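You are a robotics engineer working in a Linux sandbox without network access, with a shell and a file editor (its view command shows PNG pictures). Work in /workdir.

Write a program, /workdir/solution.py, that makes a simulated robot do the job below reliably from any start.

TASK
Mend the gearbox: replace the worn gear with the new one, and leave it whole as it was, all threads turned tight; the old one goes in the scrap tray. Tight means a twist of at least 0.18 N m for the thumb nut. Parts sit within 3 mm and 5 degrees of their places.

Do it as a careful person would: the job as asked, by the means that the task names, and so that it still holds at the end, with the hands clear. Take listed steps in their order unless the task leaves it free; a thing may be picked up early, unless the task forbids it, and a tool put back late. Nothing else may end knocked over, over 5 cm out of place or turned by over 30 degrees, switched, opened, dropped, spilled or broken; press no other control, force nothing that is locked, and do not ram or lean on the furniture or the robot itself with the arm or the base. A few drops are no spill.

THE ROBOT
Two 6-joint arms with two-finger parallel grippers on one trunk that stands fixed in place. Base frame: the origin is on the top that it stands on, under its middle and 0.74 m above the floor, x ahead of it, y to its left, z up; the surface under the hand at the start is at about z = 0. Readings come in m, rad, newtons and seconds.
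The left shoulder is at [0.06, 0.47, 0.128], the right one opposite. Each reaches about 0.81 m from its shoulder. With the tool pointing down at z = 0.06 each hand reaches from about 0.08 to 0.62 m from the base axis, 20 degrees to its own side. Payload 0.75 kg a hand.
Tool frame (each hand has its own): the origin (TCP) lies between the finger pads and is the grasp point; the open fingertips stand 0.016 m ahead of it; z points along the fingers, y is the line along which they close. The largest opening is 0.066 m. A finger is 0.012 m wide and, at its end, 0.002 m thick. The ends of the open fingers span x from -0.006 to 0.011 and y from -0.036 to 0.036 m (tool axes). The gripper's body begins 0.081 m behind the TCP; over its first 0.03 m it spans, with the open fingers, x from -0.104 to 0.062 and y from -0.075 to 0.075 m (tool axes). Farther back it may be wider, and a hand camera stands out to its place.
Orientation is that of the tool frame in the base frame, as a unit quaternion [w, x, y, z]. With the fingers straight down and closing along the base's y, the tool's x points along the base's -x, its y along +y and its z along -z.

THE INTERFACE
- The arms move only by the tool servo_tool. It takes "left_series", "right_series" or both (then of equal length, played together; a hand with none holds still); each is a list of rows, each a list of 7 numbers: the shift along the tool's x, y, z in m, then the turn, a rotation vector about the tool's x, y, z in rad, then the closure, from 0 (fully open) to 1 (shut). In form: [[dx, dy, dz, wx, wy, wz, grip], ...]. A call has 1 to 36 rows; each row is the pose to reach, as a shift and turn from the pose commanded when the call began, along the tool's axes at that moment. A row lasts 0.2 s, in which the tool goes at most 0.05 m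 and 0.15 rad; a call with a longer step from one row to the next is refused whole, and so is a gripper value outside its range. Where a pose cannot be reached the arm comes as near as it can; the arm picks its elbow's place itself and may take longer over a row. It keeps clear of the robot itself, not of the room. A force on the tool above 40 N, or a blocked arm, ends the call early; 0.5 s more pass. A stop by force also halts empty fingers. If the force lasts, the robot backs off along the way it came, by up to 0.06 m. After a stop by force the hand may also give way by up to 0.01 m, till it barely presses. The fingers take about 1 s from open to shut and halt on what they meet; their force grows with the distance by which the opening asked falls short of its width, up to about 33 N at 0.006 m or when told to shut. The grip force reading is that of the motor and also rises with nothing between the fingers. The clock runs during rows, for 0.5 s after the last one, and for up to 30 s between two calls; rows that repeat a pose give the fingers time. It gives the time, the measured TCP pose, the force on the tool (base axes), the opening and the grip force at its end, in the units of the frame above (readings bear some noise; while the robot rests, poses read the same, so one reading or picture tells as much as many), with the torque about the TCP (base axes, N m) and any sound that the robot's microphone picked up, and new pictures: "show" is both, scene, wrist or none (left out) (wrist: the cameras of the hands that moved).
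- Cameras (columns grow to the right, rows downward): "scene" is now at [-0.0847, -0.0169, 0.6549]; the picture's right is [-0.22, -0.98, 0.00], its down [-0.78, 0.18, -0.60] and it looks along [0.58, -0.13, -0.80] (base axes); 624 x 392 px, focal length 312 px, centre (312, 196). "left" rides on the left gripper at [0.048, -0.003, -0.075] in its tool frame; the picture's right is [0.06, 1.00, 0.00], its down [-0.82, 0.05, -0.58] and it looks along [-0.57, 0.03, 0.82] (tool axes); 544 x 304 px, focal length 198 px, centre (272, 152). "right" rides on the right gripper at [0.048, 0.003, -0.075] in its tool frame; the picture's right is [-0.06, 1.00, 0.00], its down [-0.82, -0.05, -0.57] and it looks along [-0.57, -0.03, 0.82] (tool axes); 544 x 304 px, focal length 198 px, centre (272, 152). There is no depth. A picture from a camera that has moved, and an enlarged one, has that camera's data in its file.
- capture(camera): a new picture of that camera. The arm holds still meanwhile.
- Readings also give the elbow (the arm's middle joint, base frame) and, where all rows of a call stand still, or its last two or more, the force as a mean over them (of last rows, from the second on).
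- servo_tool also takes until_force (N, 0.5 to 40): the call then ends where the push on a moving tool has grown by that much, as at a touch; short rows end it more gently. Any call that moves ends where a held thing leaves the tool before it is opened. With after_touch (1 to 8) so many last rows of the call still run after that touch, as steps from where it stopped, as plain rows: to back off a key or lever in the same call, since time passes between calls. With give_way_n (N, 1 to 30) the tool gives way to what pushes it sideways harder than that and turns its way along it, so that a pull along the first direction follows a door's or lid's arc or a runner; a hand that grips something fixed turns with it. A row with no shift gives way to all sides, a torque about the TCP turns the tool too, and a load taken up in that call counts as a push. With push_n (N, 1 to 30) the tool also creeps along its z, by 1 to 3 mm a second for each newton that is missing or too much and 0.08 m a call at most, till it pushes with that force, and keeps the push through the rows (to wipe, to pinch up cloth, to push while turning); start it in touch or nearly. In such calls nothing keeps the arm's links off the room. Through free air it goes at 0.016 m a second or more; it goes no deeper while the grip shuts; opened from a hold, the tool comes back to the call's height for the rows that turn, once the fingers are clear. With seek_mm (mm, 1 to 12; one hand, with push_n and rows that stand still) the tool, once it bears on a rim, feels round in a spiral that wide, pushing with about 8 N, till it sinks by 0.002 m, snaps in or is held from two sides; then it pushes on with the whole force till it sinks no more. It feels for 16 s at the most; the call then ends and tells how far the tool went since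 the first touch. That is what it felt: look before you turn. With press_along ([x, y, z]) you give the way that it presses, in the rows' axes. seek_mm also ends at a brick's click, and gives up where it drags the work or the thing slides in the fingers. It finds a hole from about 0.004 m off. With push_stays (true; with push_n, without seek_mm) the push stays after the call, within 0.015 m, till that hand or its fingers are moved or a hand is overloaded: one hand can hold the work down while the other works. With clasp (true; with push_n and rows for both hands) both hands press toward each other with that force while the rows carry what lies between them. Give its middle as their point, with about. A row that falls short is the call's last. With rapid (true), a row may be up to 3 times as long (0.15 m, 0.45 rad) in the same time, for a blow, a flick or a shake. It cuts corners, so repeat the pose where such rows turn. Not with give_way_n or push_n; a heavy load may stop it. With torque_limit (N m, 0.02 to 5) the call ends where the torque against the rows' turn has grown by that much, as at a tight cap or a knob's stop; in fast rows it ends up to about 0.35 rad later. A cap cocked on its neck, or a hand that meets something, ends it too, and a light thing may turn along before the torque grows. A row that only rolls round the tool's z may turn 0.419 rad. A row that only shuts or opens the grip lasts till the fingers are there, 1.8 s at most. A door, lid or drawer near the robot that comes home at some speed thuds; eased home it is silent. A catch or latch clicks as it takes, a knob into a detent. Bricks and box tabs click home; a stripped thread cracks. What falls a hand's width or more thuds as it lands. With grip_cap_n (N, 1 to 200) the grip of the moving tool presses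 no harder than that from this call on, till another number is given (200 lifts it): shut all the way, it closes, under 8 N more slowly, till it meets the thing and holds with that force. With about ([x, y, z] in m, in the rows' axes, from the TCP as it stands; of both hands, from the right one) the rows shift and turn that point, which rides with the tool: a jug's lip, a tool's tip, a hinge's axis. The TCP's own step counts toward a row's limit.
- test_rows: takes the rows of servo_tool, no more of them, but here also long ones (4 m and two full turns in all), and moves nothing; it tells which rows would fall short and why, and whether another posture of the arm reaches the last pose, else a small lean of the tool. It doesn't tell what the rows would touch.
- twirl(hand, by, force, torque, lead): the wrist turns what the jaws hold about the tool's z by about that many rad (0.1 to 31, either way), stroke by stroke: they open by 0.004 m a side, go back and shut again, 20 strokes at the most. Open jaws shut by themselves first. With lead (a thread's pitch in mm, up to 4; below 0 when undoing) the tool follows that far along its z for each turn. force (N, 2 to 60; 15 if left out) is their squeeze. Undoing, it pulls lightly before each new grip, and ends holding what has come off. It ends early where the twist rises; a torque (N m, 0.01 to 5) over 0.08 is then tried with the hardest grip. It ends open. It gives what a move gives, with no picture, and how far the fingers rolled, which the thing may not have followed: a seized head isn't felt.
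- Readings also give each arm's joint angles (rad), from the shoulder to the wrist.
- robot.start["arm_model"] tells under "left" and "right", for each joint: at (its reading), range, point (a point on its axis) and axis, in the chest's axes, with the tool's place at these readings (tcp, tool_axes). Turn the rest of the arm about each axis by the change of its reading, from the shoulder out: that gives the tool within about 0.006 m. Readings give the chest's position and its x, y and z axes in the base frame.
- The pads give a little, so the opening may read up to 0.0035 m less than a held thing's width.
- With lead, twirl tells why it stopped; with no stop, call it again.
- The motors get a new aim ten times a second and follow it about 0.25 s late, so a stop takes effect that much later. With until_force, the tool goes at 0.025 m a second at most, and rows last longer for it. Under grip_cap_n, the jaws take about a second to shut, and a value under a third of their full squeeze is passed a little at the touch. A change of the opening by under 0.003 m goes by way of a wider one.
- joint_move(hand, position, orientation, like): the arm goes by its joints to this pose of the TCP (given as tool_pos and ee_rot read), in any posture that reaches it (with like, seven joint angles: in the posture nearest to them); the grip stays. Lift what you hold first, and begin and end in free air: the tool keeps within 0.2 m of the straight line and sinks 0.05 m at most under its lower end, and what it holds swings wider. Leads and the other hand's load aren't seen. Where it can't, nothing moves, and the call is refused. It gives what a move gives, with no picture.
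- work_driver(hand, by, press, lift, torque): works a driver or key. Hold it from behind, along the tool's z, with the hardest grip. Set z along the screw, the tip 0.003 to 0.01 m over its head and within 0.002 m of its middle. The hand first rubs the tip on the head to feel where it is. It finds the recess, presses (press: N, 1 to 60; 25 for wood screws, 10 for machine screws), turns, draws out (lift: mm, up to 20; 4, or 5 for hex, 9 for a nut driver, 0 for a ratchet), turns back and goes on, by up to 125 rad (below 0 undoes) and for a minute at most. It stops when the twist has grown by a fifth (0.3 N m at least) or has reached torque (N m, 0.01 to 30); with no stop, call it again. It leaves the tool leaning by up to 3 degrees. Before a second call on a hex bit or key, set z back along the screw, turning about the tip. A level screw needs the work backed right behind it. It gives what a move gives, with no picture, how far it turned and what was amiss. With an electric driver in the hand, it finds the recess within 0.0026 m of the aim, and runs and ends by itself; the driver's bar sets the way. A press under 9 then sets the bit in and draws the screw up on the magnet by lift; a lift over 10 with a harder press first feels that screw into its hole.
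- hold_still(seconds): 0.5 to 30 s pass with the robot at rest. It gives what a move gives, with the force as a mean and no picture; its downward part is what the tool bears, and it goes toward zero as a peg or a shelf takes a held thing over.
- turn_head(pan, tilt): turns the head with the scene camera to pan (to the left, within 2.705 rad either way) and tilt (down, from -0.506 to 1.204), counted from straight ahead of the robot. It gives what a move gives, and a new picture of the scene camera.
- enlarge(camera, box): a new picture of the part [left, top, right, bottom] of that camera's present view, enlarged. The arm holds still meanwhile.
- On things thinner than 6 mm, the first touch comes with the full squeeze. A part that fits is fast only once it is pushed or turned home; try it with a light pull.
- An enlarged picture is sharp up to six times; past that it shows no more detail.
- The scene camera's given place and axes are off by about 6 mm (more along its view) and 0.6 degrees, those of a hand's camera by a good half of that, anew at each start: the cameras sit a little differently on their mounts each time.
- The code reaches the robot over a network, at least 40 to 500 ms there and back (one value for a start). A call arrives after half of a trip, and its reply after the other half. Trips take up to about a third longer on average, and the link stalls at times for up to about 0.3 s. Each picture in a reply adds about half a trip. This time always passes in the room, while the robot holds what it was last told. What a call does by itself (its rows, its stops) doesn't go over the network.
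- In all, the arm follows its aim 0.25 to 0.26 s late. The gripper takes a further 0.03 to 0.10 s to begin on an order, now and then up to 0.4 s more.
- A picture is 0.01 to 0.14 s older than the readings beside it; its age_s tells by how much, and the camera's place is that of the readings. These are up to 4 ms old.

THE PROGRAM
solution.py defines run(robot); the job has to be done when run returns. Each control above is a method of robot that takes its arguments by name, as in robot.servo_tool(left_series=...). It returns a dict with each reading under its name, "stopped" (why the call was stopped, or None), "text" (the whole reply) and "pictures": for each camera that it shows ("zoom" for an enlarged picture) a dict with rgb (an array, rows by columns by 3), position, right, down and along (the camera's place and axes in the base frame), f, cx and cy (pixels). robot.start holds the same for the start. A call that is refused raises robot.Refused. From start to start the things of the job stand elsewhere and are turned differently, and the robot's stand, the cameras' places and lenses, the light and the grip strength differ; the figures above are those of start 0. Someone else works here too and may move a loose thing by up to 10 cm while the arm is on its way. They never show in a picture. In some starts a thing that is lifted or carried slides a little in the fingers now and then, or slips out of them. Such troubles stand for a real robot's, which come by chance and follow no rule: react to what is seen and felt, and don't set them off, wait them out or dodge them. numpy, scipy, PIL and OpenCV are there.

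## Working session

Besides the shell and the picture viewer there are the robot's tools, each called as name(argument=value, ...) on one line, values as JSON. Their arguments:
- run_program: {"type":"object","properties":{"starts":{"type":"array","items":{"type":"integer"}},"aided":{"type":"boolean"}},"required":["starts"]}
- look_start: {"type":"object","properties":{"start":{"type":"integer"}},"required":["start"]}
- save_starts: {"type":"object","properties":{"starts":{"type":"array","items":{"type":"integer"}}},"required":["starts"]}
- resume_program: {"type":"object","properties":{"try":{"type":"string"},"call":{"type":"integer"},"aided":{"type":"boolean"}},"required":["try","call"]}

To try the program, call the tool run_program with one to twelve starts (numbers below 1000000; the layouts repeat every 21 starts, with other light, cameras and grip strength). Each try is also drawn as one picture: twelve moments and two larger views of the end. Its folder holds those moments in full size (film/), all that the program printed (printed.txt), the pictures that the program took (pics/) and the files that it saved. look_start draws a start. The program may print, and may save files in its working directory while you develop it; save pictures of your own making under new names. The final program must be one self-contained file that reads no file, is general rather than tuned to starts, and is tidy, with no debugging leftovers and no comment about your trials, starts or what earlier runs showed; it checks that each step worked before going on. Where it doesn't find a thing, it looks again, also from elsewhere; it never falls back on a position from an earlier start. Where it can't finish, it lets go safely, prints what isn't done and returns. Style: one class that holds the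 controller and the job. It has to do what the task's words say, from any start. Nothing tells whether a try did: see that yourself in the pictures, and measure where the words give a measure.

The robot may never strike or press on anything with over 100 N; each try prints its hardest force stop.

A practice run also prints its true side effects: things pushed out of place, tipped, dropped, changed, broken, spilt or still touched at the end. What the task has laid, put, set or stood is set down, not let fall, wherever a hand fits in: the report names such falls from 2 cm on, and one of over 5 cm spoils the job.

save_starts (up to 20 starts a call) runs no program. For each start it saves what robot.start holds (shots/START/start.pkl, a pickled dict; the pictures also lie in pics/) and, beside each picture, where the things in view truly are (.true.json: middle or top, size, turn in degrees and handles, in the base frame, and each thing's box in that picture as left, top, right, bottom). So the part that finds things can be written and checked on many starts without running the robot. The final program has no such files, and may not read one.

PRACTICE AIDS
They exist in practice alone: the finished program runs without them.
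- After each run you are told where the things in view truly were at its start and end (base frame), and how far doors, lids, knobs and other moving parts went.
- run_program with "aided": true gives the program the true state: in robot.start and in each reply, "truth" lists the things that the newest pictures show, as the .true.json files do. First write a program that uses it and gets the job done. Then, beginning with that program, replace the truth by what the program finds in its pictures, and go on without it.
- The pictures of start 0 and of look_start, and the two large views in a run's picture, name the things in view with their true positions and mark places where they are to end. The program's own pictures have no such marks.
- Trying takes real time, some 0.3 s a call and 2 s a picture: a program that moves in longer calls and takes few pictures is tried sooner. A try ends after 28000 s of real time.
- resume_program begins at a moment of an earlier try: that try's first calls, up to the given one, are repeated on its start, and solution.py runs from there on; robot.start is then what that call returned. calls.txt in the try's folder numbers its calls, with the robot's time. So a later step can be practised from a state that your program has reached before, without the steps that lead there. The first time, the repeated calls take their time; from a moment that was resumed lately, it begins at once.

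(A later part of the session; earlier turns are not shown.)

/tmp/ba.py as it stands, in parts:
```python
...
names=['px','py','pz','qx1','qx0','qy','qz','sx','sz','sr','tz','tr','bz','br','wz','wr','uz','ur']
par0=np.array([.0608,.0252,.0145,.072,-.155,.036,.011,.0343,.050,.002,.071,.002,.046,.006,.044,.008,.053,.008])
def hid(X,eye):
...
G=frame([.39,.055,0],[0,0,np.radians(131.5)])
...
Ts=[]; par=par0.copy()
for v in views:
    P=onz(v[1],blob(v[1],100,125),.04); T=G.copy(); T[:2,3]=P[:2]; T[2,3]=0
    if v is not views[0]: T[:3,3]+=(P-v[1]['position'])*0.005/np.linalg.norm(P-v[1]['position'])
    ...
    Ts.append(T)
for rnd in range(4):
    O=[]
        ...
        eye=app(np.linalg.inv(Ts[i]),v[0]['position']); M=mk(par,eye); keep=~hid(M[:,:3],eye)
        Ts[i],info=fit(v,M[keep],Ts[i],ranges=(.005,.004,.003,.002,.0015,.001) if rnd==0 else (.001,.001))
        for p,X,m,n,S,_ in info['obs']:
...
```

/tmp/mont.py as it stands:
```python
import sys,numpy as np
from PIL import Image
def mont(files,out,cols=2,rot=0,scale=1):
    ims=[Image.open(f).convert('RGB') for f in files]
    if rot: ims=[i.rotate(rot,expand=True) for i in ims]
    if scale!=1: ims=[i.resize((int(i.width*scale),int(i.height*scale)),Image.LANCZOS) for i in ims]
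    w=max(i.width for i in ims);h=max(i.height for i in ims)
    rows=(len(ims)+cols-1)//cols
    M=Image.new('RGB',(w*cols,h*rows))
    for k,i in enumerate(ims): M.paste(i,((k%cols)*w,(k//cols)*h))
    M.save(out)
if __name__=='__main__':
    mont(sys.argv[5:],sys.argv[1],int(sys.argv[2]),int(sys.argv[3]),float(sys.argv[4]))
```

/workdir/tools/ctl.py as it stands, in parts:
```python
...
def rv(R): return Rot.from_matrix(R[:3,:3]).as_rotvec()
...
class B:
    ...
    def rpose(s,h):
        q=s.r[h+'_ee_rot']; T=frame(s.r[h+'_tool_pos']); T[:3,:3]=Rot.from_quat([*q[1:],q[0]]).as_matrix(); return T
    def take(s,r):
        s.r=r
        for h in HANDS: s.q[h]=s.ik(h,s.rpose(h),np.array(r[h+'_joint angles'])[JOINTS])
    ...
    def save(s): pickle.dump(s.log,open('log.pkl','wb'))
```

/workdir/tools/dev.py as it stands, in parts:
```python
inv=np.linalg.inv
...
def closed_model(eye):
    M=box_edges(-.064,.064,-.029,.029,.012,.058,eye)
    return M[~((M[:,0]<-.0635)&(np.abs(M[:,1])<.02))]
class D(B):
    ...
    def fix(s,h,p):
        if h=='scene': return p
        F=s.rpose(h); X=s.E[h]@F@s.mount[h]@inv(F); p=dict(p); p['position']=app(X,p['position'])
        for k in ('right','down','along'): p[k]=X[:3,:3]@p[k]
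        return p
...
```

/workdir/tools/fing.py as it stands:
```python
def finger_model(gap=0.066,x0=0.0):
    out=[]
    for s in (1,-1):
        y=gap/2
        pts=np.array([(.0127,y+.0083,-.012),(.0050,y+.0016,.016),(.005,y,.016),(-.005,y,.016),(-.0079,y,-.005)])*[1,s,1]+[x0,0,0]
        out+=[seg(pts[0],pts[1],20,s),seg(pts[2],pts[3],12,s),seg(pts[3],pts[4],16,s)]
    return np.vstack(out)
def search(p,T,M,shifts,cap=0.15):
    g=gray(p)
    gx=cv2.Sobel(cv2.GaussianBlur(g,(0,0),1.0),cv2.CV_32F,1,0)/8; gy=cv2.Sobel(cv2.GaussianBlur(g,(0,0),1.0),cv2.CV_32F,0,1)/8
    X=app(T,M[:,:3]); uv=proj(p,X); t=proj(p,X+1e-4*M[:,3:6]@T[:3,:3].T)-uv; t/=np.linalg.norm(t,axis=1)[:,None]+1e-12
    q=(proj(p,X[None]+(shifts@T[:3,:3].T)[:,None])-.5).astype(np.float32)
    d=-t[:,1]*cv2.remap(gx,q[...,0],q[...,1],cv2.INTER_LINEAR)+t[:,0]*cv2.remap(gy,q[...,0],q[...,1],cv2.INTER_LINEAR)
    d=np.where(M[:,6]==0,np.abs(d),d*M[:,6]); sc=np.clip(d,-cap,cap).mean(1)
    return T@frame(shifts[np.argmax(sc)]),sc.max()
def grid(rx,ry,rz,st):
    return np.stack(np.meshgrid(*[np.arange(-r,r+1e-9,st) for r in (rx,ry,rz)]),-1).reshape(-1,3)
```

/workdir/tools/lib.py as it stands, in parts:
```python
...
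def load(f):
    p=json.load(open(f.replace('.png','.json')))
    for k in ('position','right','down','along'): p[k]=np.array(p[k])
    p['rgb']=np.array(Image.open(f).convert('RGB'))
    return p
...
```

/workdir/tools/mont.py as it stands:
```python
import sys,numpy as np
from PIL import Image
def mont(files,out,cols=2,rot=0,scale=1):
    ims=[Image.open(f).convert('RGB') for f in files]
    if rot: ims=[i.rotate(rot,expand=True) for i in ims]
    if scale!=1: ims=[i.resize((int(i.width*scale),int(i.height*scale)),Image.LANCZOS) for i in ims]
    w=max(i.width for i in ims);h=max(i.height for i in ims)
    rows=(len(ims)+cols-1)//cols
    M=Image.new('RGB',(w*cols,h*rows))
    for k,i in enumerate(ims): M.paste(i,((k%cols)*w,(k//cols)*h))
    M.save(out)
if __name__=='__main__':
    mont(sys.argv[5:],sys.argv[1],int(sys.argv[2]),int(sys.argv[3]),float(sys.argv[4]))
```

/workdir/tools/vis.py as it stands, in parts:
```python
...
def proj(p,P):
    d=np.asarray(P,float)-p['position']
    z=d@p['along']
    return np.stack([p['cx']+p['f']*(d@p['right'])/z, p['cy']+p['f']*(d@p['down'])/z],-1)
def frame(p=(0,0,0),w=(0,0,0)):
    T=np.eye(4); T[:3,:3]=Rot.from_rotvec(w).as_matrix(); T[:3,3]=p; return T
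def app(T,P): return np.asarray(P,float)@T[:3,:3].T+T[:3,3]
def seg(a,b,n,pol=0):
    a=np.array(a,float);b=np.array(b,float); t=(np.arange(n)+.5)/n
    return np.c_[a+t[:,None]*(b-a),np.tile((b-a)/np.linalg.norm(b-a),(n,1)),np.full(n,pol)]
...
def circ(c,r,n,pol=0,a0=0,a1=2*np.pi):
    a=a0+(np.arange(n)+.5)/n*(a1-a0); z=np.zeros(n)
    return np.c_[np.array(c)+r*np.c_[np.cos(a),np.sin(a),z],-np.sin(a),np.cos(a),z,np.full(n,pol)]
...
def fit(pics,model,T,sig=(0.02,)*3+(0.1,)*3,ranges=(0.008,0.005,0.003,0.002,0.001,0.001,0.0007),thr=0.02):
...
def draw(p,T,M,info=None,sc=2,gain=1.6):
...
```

View /workdir/pics/a.png

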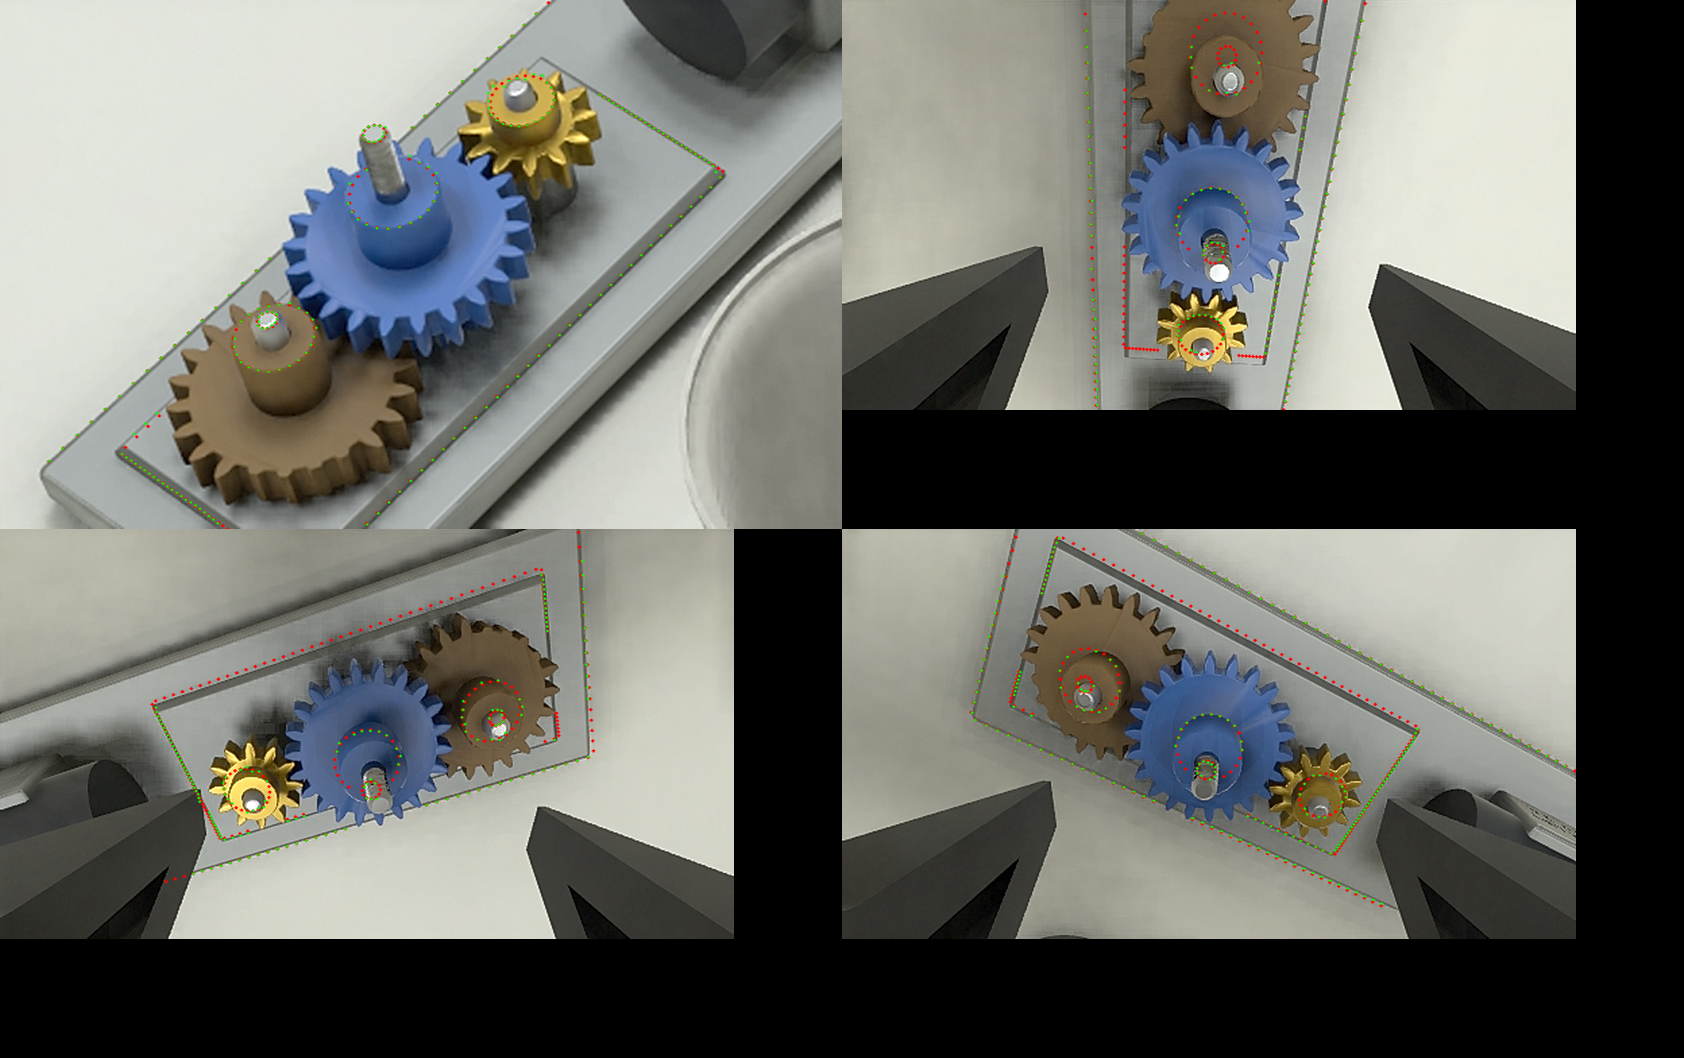

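```bash
cd /workdir; python3 - <<'E'
s=open('/tmp/ba.py').read()
a=s.index("for v in views:\n    P=onz"); b=s.index("for rnd in range(4)")
s=s[:a]+"""picks=[None,[(277.5,191),(283,88),(269,239)],[(279,202),(287,60),(267,261)],[(283,232),(289,98),(272,259)],[(282,203.3),(368.7,146),(188,202)],[(266,194.7),(180.7,125.3),(354,209.3)],[(277,105),None,(266,200)]]
for v,pk in zip(views,picks):
    if pk is None: Ts.append(G@frame([0.001,-0.005,-0.0125])); continue
    X=np.array([[0,0,.0715],[.0345,0,.05],[-.0345,0,.05]])[[a is not None for a in pk]]; A=np.array([a for a in pk if a])
    r=least_squares(lambda x:np.r_[(proj(v[1],app(G@frame(x[:3],x[3:]),X))-A).ravel(),(x[3:5])*300,(x[2]+.005)*300],np.zeros(6)); Ts.append(G@frame(r.x[:3],r.x[3:]))
"""+s[b:].replace("(.005,.004,.003,.002,.0015,.001)","(.002,.0015,.0015,.001)")
s=s.replace("par0=np.array([.0608,.0252,.0145,.072,-.155,.036,.011,.0343,.050,.002,.071,.002,.046,.006,.044,.008,.053,.008])","par0=np.array([.0608,.0252,.014,.072,-.155,.036,.011,.0345,.050,.002,.0715,.002,.046,.006,.044,.008,.053,.008])")
open('/tmp/ba.py','w').write(s)
E
python3 /tmp/ba.py; python3 tools/mont.py pics/a.png 2 0 0.7 /tmp/v0.png /tmp/v2.png /tmp/v4.png /tmp/v5.png
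```

```text
0 0.76 0.39 | 1 0.75 0.51 | 2 0.7 0.47 | 3 0.76 0.46 | 4 0.71 0.45 | 5 0.76 0.34 | 6 0.75 0.54 | 
{'px': 59.73, 'py': 24.63, 'pz': 13.79, 'qx1': 72.38, 'qx0': -154.83, 'qy': 36.0, 'qz': 10.2, 'sx': 33.95, 'sz': 49.86, 'sr': 1.84, 'tz': 71.27, 'tr': 1.93, 'bz': 46.0, 'br': 6.27, 'wz': 44.01, 'wr': 7.69, 'uz': 52.99, 'ur': 8.28}
0 0.77 0.44 | 1 0.9 0.4 | 2 0.86 0.35 | 3 0.9 0.33 | 4 0.85 0.42 | 5 0.87 0.34 | 6 0.87 0.43 | 
{'px': 59.58, 'py': 24.6, 'pz': 13.83, 'qx1': 71.87, 'qx0': -154.65, 'qy': 36.01, 'qz': 10.27, 'sx': 33.84, 'sz': 49.94, 'sr': 1.81, 'tz': 71.45, 'tr': 1.91, 'bz': 46.0, 'br': 6.39, 'wz': 44.11, 'wr': 7.58, 'uz': 52.97, 'ur': 8.38}
0 0.84 0.41 | 1 0.93 0.4 | 2 0.87 0.34 | 3 0.9 0.29 | 4 0.87 0.4 | 5 0.86 0.3 | 6 0.87 0.41 | 
{'px': 59.62, 'py': 24.61, 'pz': 13.64, 'qx1': 71.87, 'qx0': -154.61, 'qy': 36.01, 'qz': 10.27, 'sx': 33.83, 'sz': 49.97, 'sr': 1.81, 'tz': 71.61, 'tr': 1.9, 'bz': 45.99, 'br': 6.39, 'wz': 44.09, 'wr': 7.59, 'uz': 52.98, 'ur': 8.41}
0 0.85 0.39 | 1 0.93 0.4 | 2 0.87 0.34 | 3 0.89 0.3 | 4 0.86 0.39 | 5 0.87 0.33 | 6 0.87 0.41 | 
{'px': 59.59, 'py': 24.6, 'pz': 13.66, 'qx1': 71.85, 'qx0': -154.6, 'qy': 36.01, 'qz': 10.22, 'sx': 33.82, 'sz': 49.96, 'sr': 1.81, 'tz': 71.61, 'tr': 1.9, 'bz': 45.99, 'br': 6.39, 'wz': 44.04, 'wr': 7.59, 'uz': 52.99, 'ur': 8.43}
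[ 3.3703 -1.5541 43.2265] [-0.636   0.1187 -0.3717]
[-2.8123 -5.9803 44.8785] [-0.1928  0.0443  1.3692]
[-3.1397 -5.5303 44.624 ] [-0.1177 -0.061   1.4443]
[-3.167  -6.7993 44.5635] [-0.2509 -0.0613  1.5806]
[ 4.4952 -9.0017 45.9681] [-0.4354 -0.9574  1.3732]
[-2.7858  2.0668 45.324 ] [ 0.8161 -0.1917  1.4477]
[-2.9933 -5.5433 44.7894] [ 0.1189 -0.1781  1.1214]
```

View /workdir/pics/a.png

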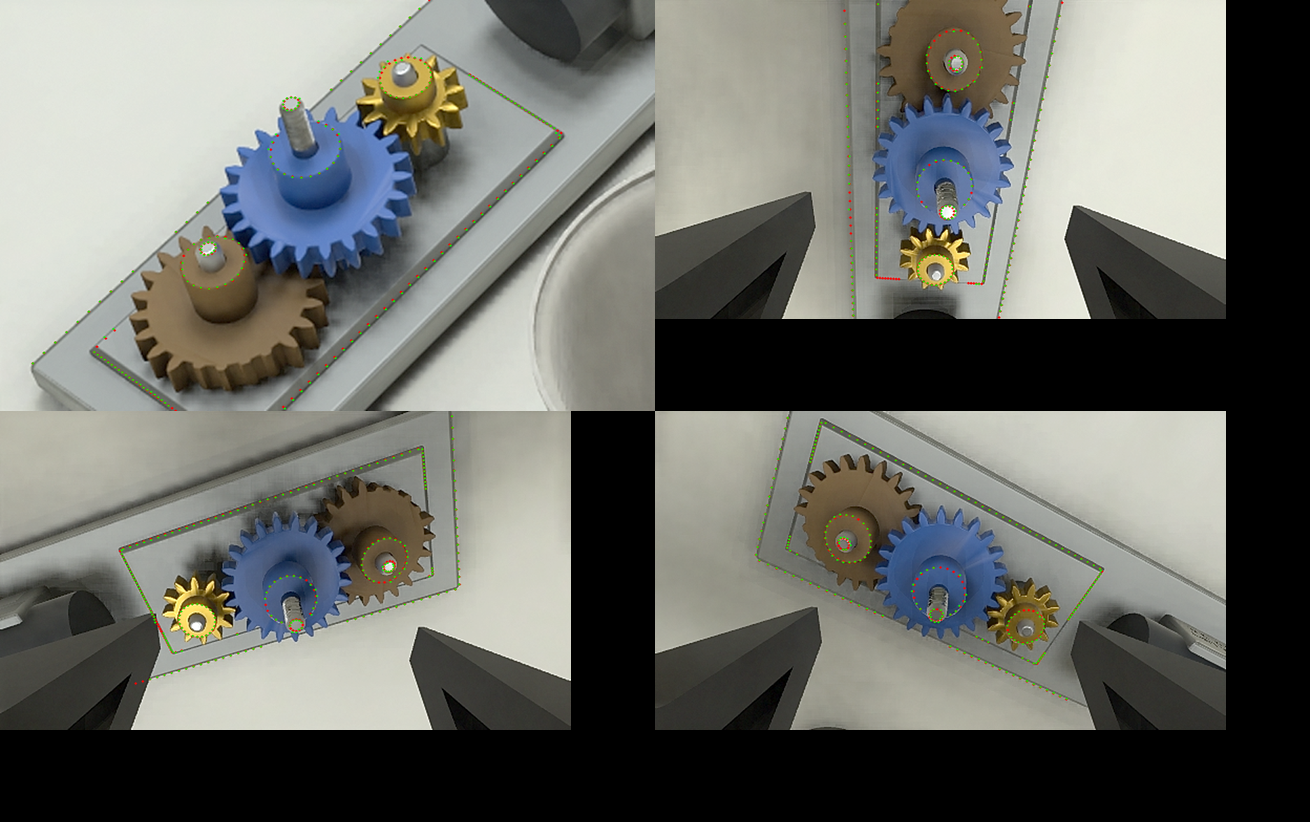

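```bash
cd /workdir; cat > /tmp/an7.py <<'E'
import sys; sys.path.insert(0,'tools')
from lib import *
for f in ('vis','ctl','fing','dev'): exec(open(f'tools/{f}.py').read())
class R0: pass
def behind(X,eye,lo,hi):
    d=eye-X; d=np.where(np.abs(d)<1e-9,1e-9,d); a=(np.array(lo)-X)/d; b=(np.array(hi)-X)/d
    t0=np.minimum(a,b).max(1); t1=np.maximum(a,b).min(1); return (t1>np.maximum(t0,0))
def cmodel(eye):
    M=closed_model(eye)
    c=[(-.155,-.036),(.072,-.036),(.072,.036),(-.155,.036)]; see=[eye[1]<-.036,eye[0]>.072,eye[1]>.036,eye[0]<-.155]
    P=np.vstack([seg((*c[i],.0102),(*c[(i+1)%4],.0102),(70,24)[i%2],1) for i in range(4) if not see[i]])
    P=P[~behind(P[:,:3],eye,(-.065,-.030,.012),(.065,.030,.059))&~behind(P[:,:3],eye,(-.152,-.026,.012),(-.08,.026,.066))]
    return np.vstack([M,P,circ((0,0,.072),.0019,16,-1)])
for S,c in ((0,(.389,.049)),(101,(.389,.049)),(202,(.354,.014))):
    L=pickle.load(open(f'runs/008_start{S}/log.pkl','rb')); rb=R0(); rb.start=pickle.load(open(f'runs/008_start{S}/start.pkl','rb')); b=D(rb)
    G=frame([*c,0],[0,0,np.radians(135)]); T=G; out=[]
    b.take(L[0][2]); z=L[2][2]['pictures']['zoom']; T0=b.rpose('left'); M=finger_model(.0668,.0025)
    Tm,sc=search(z,T0,M,grid(.012,.012,.012,.001)); Tm,info=fit([z],M,Tm,sig=(.01,)*3+(.006,)*3,ranges=(.002,.001,.001,.0005)); b.mount['left']=inv(Tm)@T0
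    print('start',S,b.mount['left'][:3,3]*1e3)
    first=True; T=None
    for i,(n,k,r) in enumerate(L):
        if 'left_tool_pos' in r: b.take(r)
        if n=='capture':
            if first: first=False; continue
            p=b.fix('left',r['pictures']['left']); z=b.fix('left',L[i+1][2]['pictures']['zoom'])
            best=None
            for rx in ((-.12,-.06,0,.06,.12) if T is None else (-.04,0,.04)):
                T1=(G if T is None else T)@frame([0,0,.07],[rx,0,0])@frame([0,0,-.07])
                T1,_=search(p,T1,closed_model(app(inv(T1),p['position'])),grid(.01,.01,.006,.002))
                T1,info=fit([p],cmodel,T1,ranges=(.004,.003,.002,.001)); T1,info=fit([p,z],cmodel,T1,ranges=(.0015,.001,.001))
                if best is None or info['share']>best[1]['share']: best=(T1,info)
            T,info=best; d=inv(G)@T; F=b.rpose('left'); e=inv(G)@G@inv(T)@F; f=inv(G)@F
            print(np.round((e-f)[:3,3]*1e3,1),np.round(np.degrees(rv(inv(d))),2),round(info['share'],2),round(info['rms'],2),'q',np.round(b.q['left'],3))
            if S==202 and len(out) in(0,11,13,14): Image.fromarray(draw(z,T,cmodel,info,1.5,1.2)).save(f'/tmp/v{len(out)}.png')
            out.append((T,b.q['left'].copy()))
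E
python3 /tmp/an7.py; python3 tools/mont.py pics/a.png 2 0 0.8 /tmp/v0.png /tmp/v11.png /tmp/v13.png /tmp/v14.png
```

```text
start 0 [ 6.3812 -3.9587 -5.5617]
[-1.3  2.1  0.1] [-0.52  1.05 -1.34] 0.83 0.41 q [0.911 0.594 1.039 0.001 1.502 0.123]
[-0.8  2.4 -0.4] [-0.56  1.3  -1.28] 0.88 0.35 q [0.922 0.528 1.118 0.001 1.499 0.143]
[-2.4  2.5  0.2] [-0.68  0.65 -1.31] 0.85 0.32 q [0.908 0.58  1.069 0.003 1.51  0.128]
[-2.6  2.4  1.4] [-0.76 -0.58 -1.64] 0.75 0.38 q [ 0.887  0.588  1.09  -0.004  1.461  0.101]
[-2.5  2.3 -0.1] [-0.67  0.54 -1.27] 0.81 0.31 q [ 0.913  0.602  1.005 -0.003  1.53   0.125]
[-1.5  2.6  0.4] [-0.85  0.98 -1.33] 0.86 0.34 q [0.912 0.537 1.132 0.002 1.472 0.126]
[-2.2  2.5  0.5] [-0.64  0.56 -1.3 ] 0.81 0.32 q [0.912 0.58  1.069 0.004 1.491 0.125]
[-1.2  2.3 -0.5] [-0.55  1.26 -1.26] 0.86 0.34 q [ 0.922  0.548  1.103 -0.003  1.49   0.135]
[-1.1  2.4  0.4] [-0.68  0.82 -1.23] 0.77 0.38 q [ 0.913  0.586  1.04  -0.003  1.516  0.126]
[-3.2  2.4  0.4] [-0.6  -0.22 -1.49] 0.95 0.31 q [ 0.888  0.603  1.011 -0.     1.524  0.105]
[-2.9  2.1  0.7] [-0.29  0.06 -1.4 ] 0.86 0.29 q [ 0.897  0.589  1.043  0.002  1.509 -0.29 ]
[-2.8  2.8  0.2] [-0.73  0.68 -1.31] 0.76 0.27 q [ 0.884  0.603  1.028 -0.001  1.512 -0.707]
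[-2.2  3.9 -1.9] [-2.56  0.61 -1.31] 0.85 0.34 q [ 0.928  0.598  1.034 -0.005  1.513  0.539]
[-0.8  6.8 -3.2] [-4.69  1.2  -1.71] 0.74 0.36 q [ 0.938  0.624  0.993 -0.     1.529  0.954]
[-1.3  4.7  1. ] [-1.41  1.18 -1.41] 0.68 0.3 q [0.945 0.656 0.932 0.001 1.553 1.366]
[-2.6  2.3  0. ] [-0.61  0.59 -1.3 ] 0.81 0.31 q [0.914 0.586 1.046 0.002 1.509 0.123]
start 101 [ 3.3784 -1.3314 -3.1529]
[-2.  -1.9 -0.2] [-2.72 -0.2   1.53] 0.8 0.43 q [ 0.914  0.591  1.051 -0.005  1.499  0.133]
[-1.2 -1.6 -0.4] [-3.17  0.14  1.62] 0.73 0.41 q [ 0.922  0.528  1.12  -0.002  1.492  0.134]
[-1.  -0.1  0.1] [-4.1   0.17  1.49] 0.8 0.37 q [0.91  0.582 1.058 0.001 1.504 0.123]
[-2.3 -2.   0.1] [-2.57 -0.71  1.38] 0.81 0.37 q [ 0.888  0.591  1.082 -0.004  1.47   0.104]
[-2.9 -1.2 -0.6] [-3.29 -0.47  1.62] 0.86 0.38 q [0.914 0.593 1.03  0.002 1.511 0.127]
[-1.2 -0.4 -0.2] [-4.08  0.31  1.44] 0.84 0.3 q [0.913 0.54  1.126 0.003 1.481 0.128]
[-2.5 -1.3 -0.4] [-3.38 -0.38  1.57] 0.75 0.32 q [ 0.916  0.582  1.065 -0.002  1.496  0.13 ]
[-0.9 -1.5 -0.6] [-3.28  0.2   1.6 ] 0.73 0.41 q [0.92  0.549 1.106 0.002 1.487 0.133]
[-2.5 -0.7 -0.1] [-3.74 -0.34  1.55] 0.76 0.36 q [0.911 0.584 1.049 0.003 1.514 0.122]
[-2.3 -2.3 -0.2] [-2.29 -0.37  1.57] 0.96 0.31 q [ 0.889  0.596  1.021 -0.004  1.518  0.107]
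[-2.3 -2.3  0.2] [-2.59 -0.65  1.44] 0.9 0.29 q [ 0.897  0.586  1.05  -0.001  1.504 -0.287]
[-1.4 -4.4  1. ] [-1.88  0.06  1.7 ] 0.82 0.31 q [ 0.884  0.602  1.027 -0.006  1.514 -0.705]
[-2.1 -6.2  1.4] [0.73 0.16 1.34] 0.63 0.32 q [ 0.929  0.598  1.034 -0.002  1.513  0.538]
[-2.6 -3.   6.4] [0.31 0.78 1.11] 0.56 0.34 q [ 0.936  0.619  0.996 -0.     1.528  0.955]
[-5.1 -2.6  7.5] [ 0.62 -0.07  1.44] 0.55 0.3 q [0.944 0.651 0.941 0.003 1.546 1.36 ]
[-1.1 -1.6 -0.2] [-2.96 -0.02  1.52] 0.79 0.43 q [ 0.914  0.581  1.063 -0.004  1.496  0.125]
start 202 [ 5.2345  0.5391 -4.0762]
[-6.8  2.1 -4.2] [-7.03  0.97 -1.17] 0.93 0.34 q [1.003 0.631 0.987 0.001 1.522 0.218]
[-5.5  3.3 -3.5] [-7.5   1.96 -1.21] 0.8 0.37 q [1.019 0.57  1.048 0.001 1.521 0.232]
[-7.3  1.7 -3.9] [-6.74  0.79 -1.09] 0.84 0.36 q [ 1.005  0.619  0.993 -0.003  1.529  0.218]
[-6.5  1.6 -3.7] [-6.62  0.82 -1.64] 0.9 0.36 q [0.979 0.62  1.029 0.007 1.486 0.192]
[-7.2  1.5 -4.2] [-6.72  1.19 -0.97] 0.79 0.41 q [1.006 0.639 0.955 0.003 1.548 0.219]
[-5.4  2.4 -4.7] [-7.36  2.09 -1.41] 0.66 0.33 q [1.011 0.571 1.075 0.003 1.494 0.224]
[-7.3  1.6 -4. ] [-6.56  0.89 -1.12] 0.82 0.39 q [ 1.009  0.625  0.995 -0.001  1.524  0.222]
[-5.5  3.  -3.9] [-7.49  1.97 -1.26] 0.78 0.41 q [1.017 0.587 1.035 0.001 1.521 0.23 ]
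[-7.5  8.  -6.8] [-11.85   0.57  -1.15] 0.62 0.46 q [ 1.006  0.626  0.974 -0.     1.538  0.219]
[-6.3  4.2 -3.5] [-8.16  1.5  -1.13] 0.89 0.25 q [ 0.984  0.633  0.947 -0.007  1.561  0.197]
[-6.5  1.2 -3.4] [-6.1   1.62 -1.28] 0.87 0.26 q [ 0.991  0.62   0.99   0.001  1.525 -0.193]
[-6.   1.2 -1.8] [-6.46  1.97 -0.99] 0.74 0.4 q [ 0.978  0.646  0.941 -0.002  1.557 -0.611]
[-6.3  3.6 -6.3] [-8.77  1.59 -1.27] 0.71 0.33 q [ 1.022  0.646  0.955 -0.003  1.551  0.632]
[-6.7  5.6 -7.9] [-10.3    1.29  -1.08] 0.64 0.32 q [1.03  0.672 0.9   0.    1.575 1.045]
[-3.8  4.3 -8.3] [-9.67  1.86 -1.33] 0.67 0.33 q [1.034 0.708 0.841 0.005 1.593 1.452]
[-7.5  1.4 -4.2] [-6.43  0.73 -1.06] 0.85 0.43 q [ 1.008  0.625  0.986 -0.006  1.533  0.222]
```

View /workdir/pics/a.png

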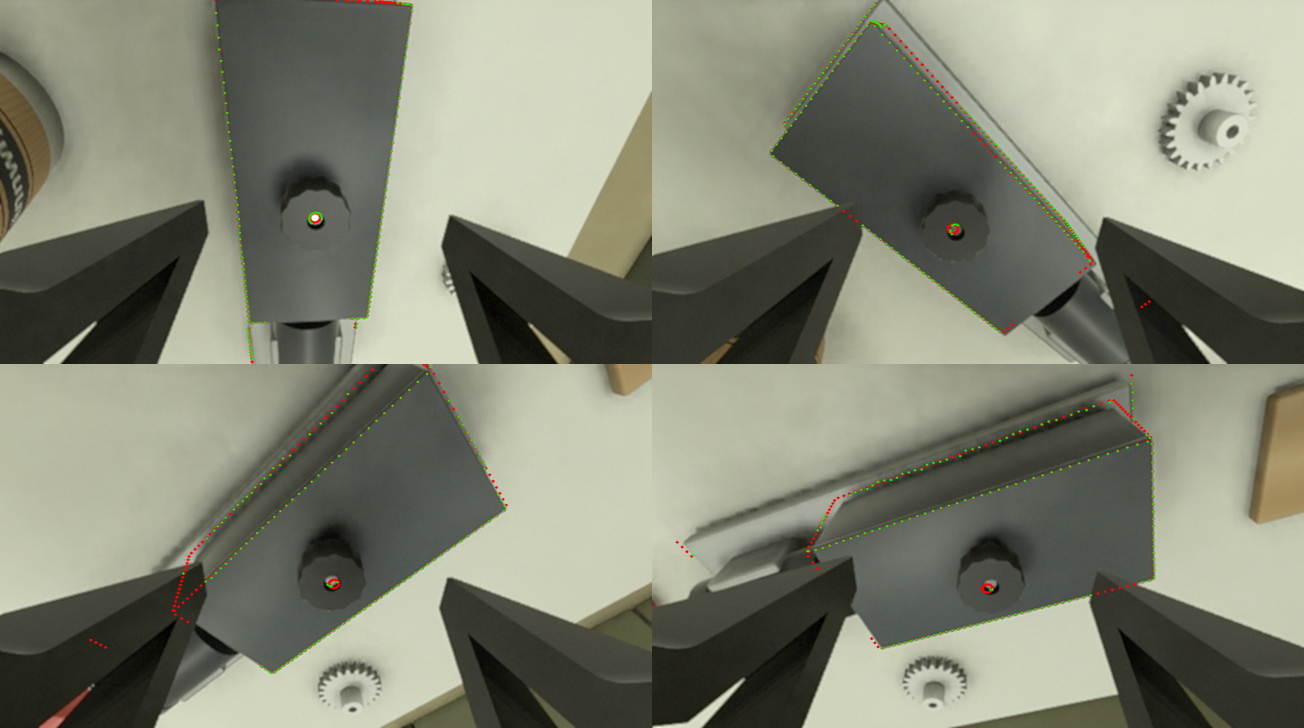

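```bash
cd /workdir && ls -la . tools runs && wc -l tools/*.py && cat mk.sh
```

```text
.:
total 48
drwxr-xr-x  7 agent agent  4096 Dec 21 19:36 .
drwxr-xr-x 22 root  root   4096 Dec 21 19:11 ..
-rw-r--r--  1 agent agent    73 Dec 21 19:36 mk.sh
drwxr-xr-x  2 agent agent  4096 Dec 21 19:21 pics
drwxr-xr-x 14 agent agent  4096 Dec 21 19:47 runs
drwxr-xr-x 19 agent agent  4096 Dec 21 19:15 shots
-rw-r--r--  1 agent agent 14333 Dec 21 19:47 solution.py
drwxr-xr-x  3 agent agent  4096 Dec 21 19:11 start0
drwxr-xr-x  2 agent agent  4096 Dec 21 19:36 tools

runs:
total 56
drwxr-xr-x 14 agent agent 4096 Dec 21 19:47 .
drwxr-xr-x  7 agent agent 4096 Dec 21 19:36 ..
drwxr-xr-x  3 agent agent 4096 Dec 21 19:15 002_start1
drwxr-xr-x  4 agent agent 4096 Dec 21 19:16 003_start0
drwxr-xr-x  4 agent agent 4096 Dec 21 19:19 004_start0
drwxr-xr-x  4 agent agent 4096 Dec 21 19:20 005_start8
drwxr-xr-x  4 agent agent 4096 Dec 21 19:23 006_start0
drwxr-xr-x  4 agent agent 4096 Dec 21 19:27 007_start0
drwxr-xr-x  4 agent agent 4096 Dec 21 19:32 008_start0
drwxr-xr-x  4 agent agent 4096 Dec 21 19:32 008_start101
drwxr-xr-x  4 agent agent 4096 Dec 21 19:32 008_start202
drwxr-xr-x  4 agent agent 4096 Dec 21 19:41 009_start0
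drwxr-xr-x  4 agent agent 4096 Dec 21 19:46 010_start0
drwxr-xr-x  4 agent agent 4096 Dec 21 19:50 011_start0

tools:
total 40
drwxr-xr-x 2 agent agent 4096 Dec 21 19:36 .
drwxr-xr-x 7 agent agent 4096 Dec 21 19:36 ..
-rw-r--r-- 1 agent agent 1975 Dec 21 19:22 base.py
-rw-r--r-- 1 agent agent 4061 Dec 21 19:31 ctl.py
-rw-r--r-- 1 agent agent 3226 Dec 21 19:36 dev.py
-rw-r--r-- 1 agent agent 1064 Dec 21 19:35 fing.py
-rw-r--r-- 1 agent agent 3262 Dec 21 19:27 lib.py
-rw-r--r-- 1 agent agent  628 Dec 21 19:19 mont.py
-rw-r--r-- 1 agent agent 4145 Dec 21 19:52 vis.py
   38 tools/base.py
   77 tools/ctl.py
   49 tools/dev.py
   17 tools/fing.py
   65 tools/lib.py
   13 tools/mont.py
   73 tools/vis.py
  332 total
cat tools/vis.py tools/ctl.py tools/fing.py tools/dev.py - > solution.py
```

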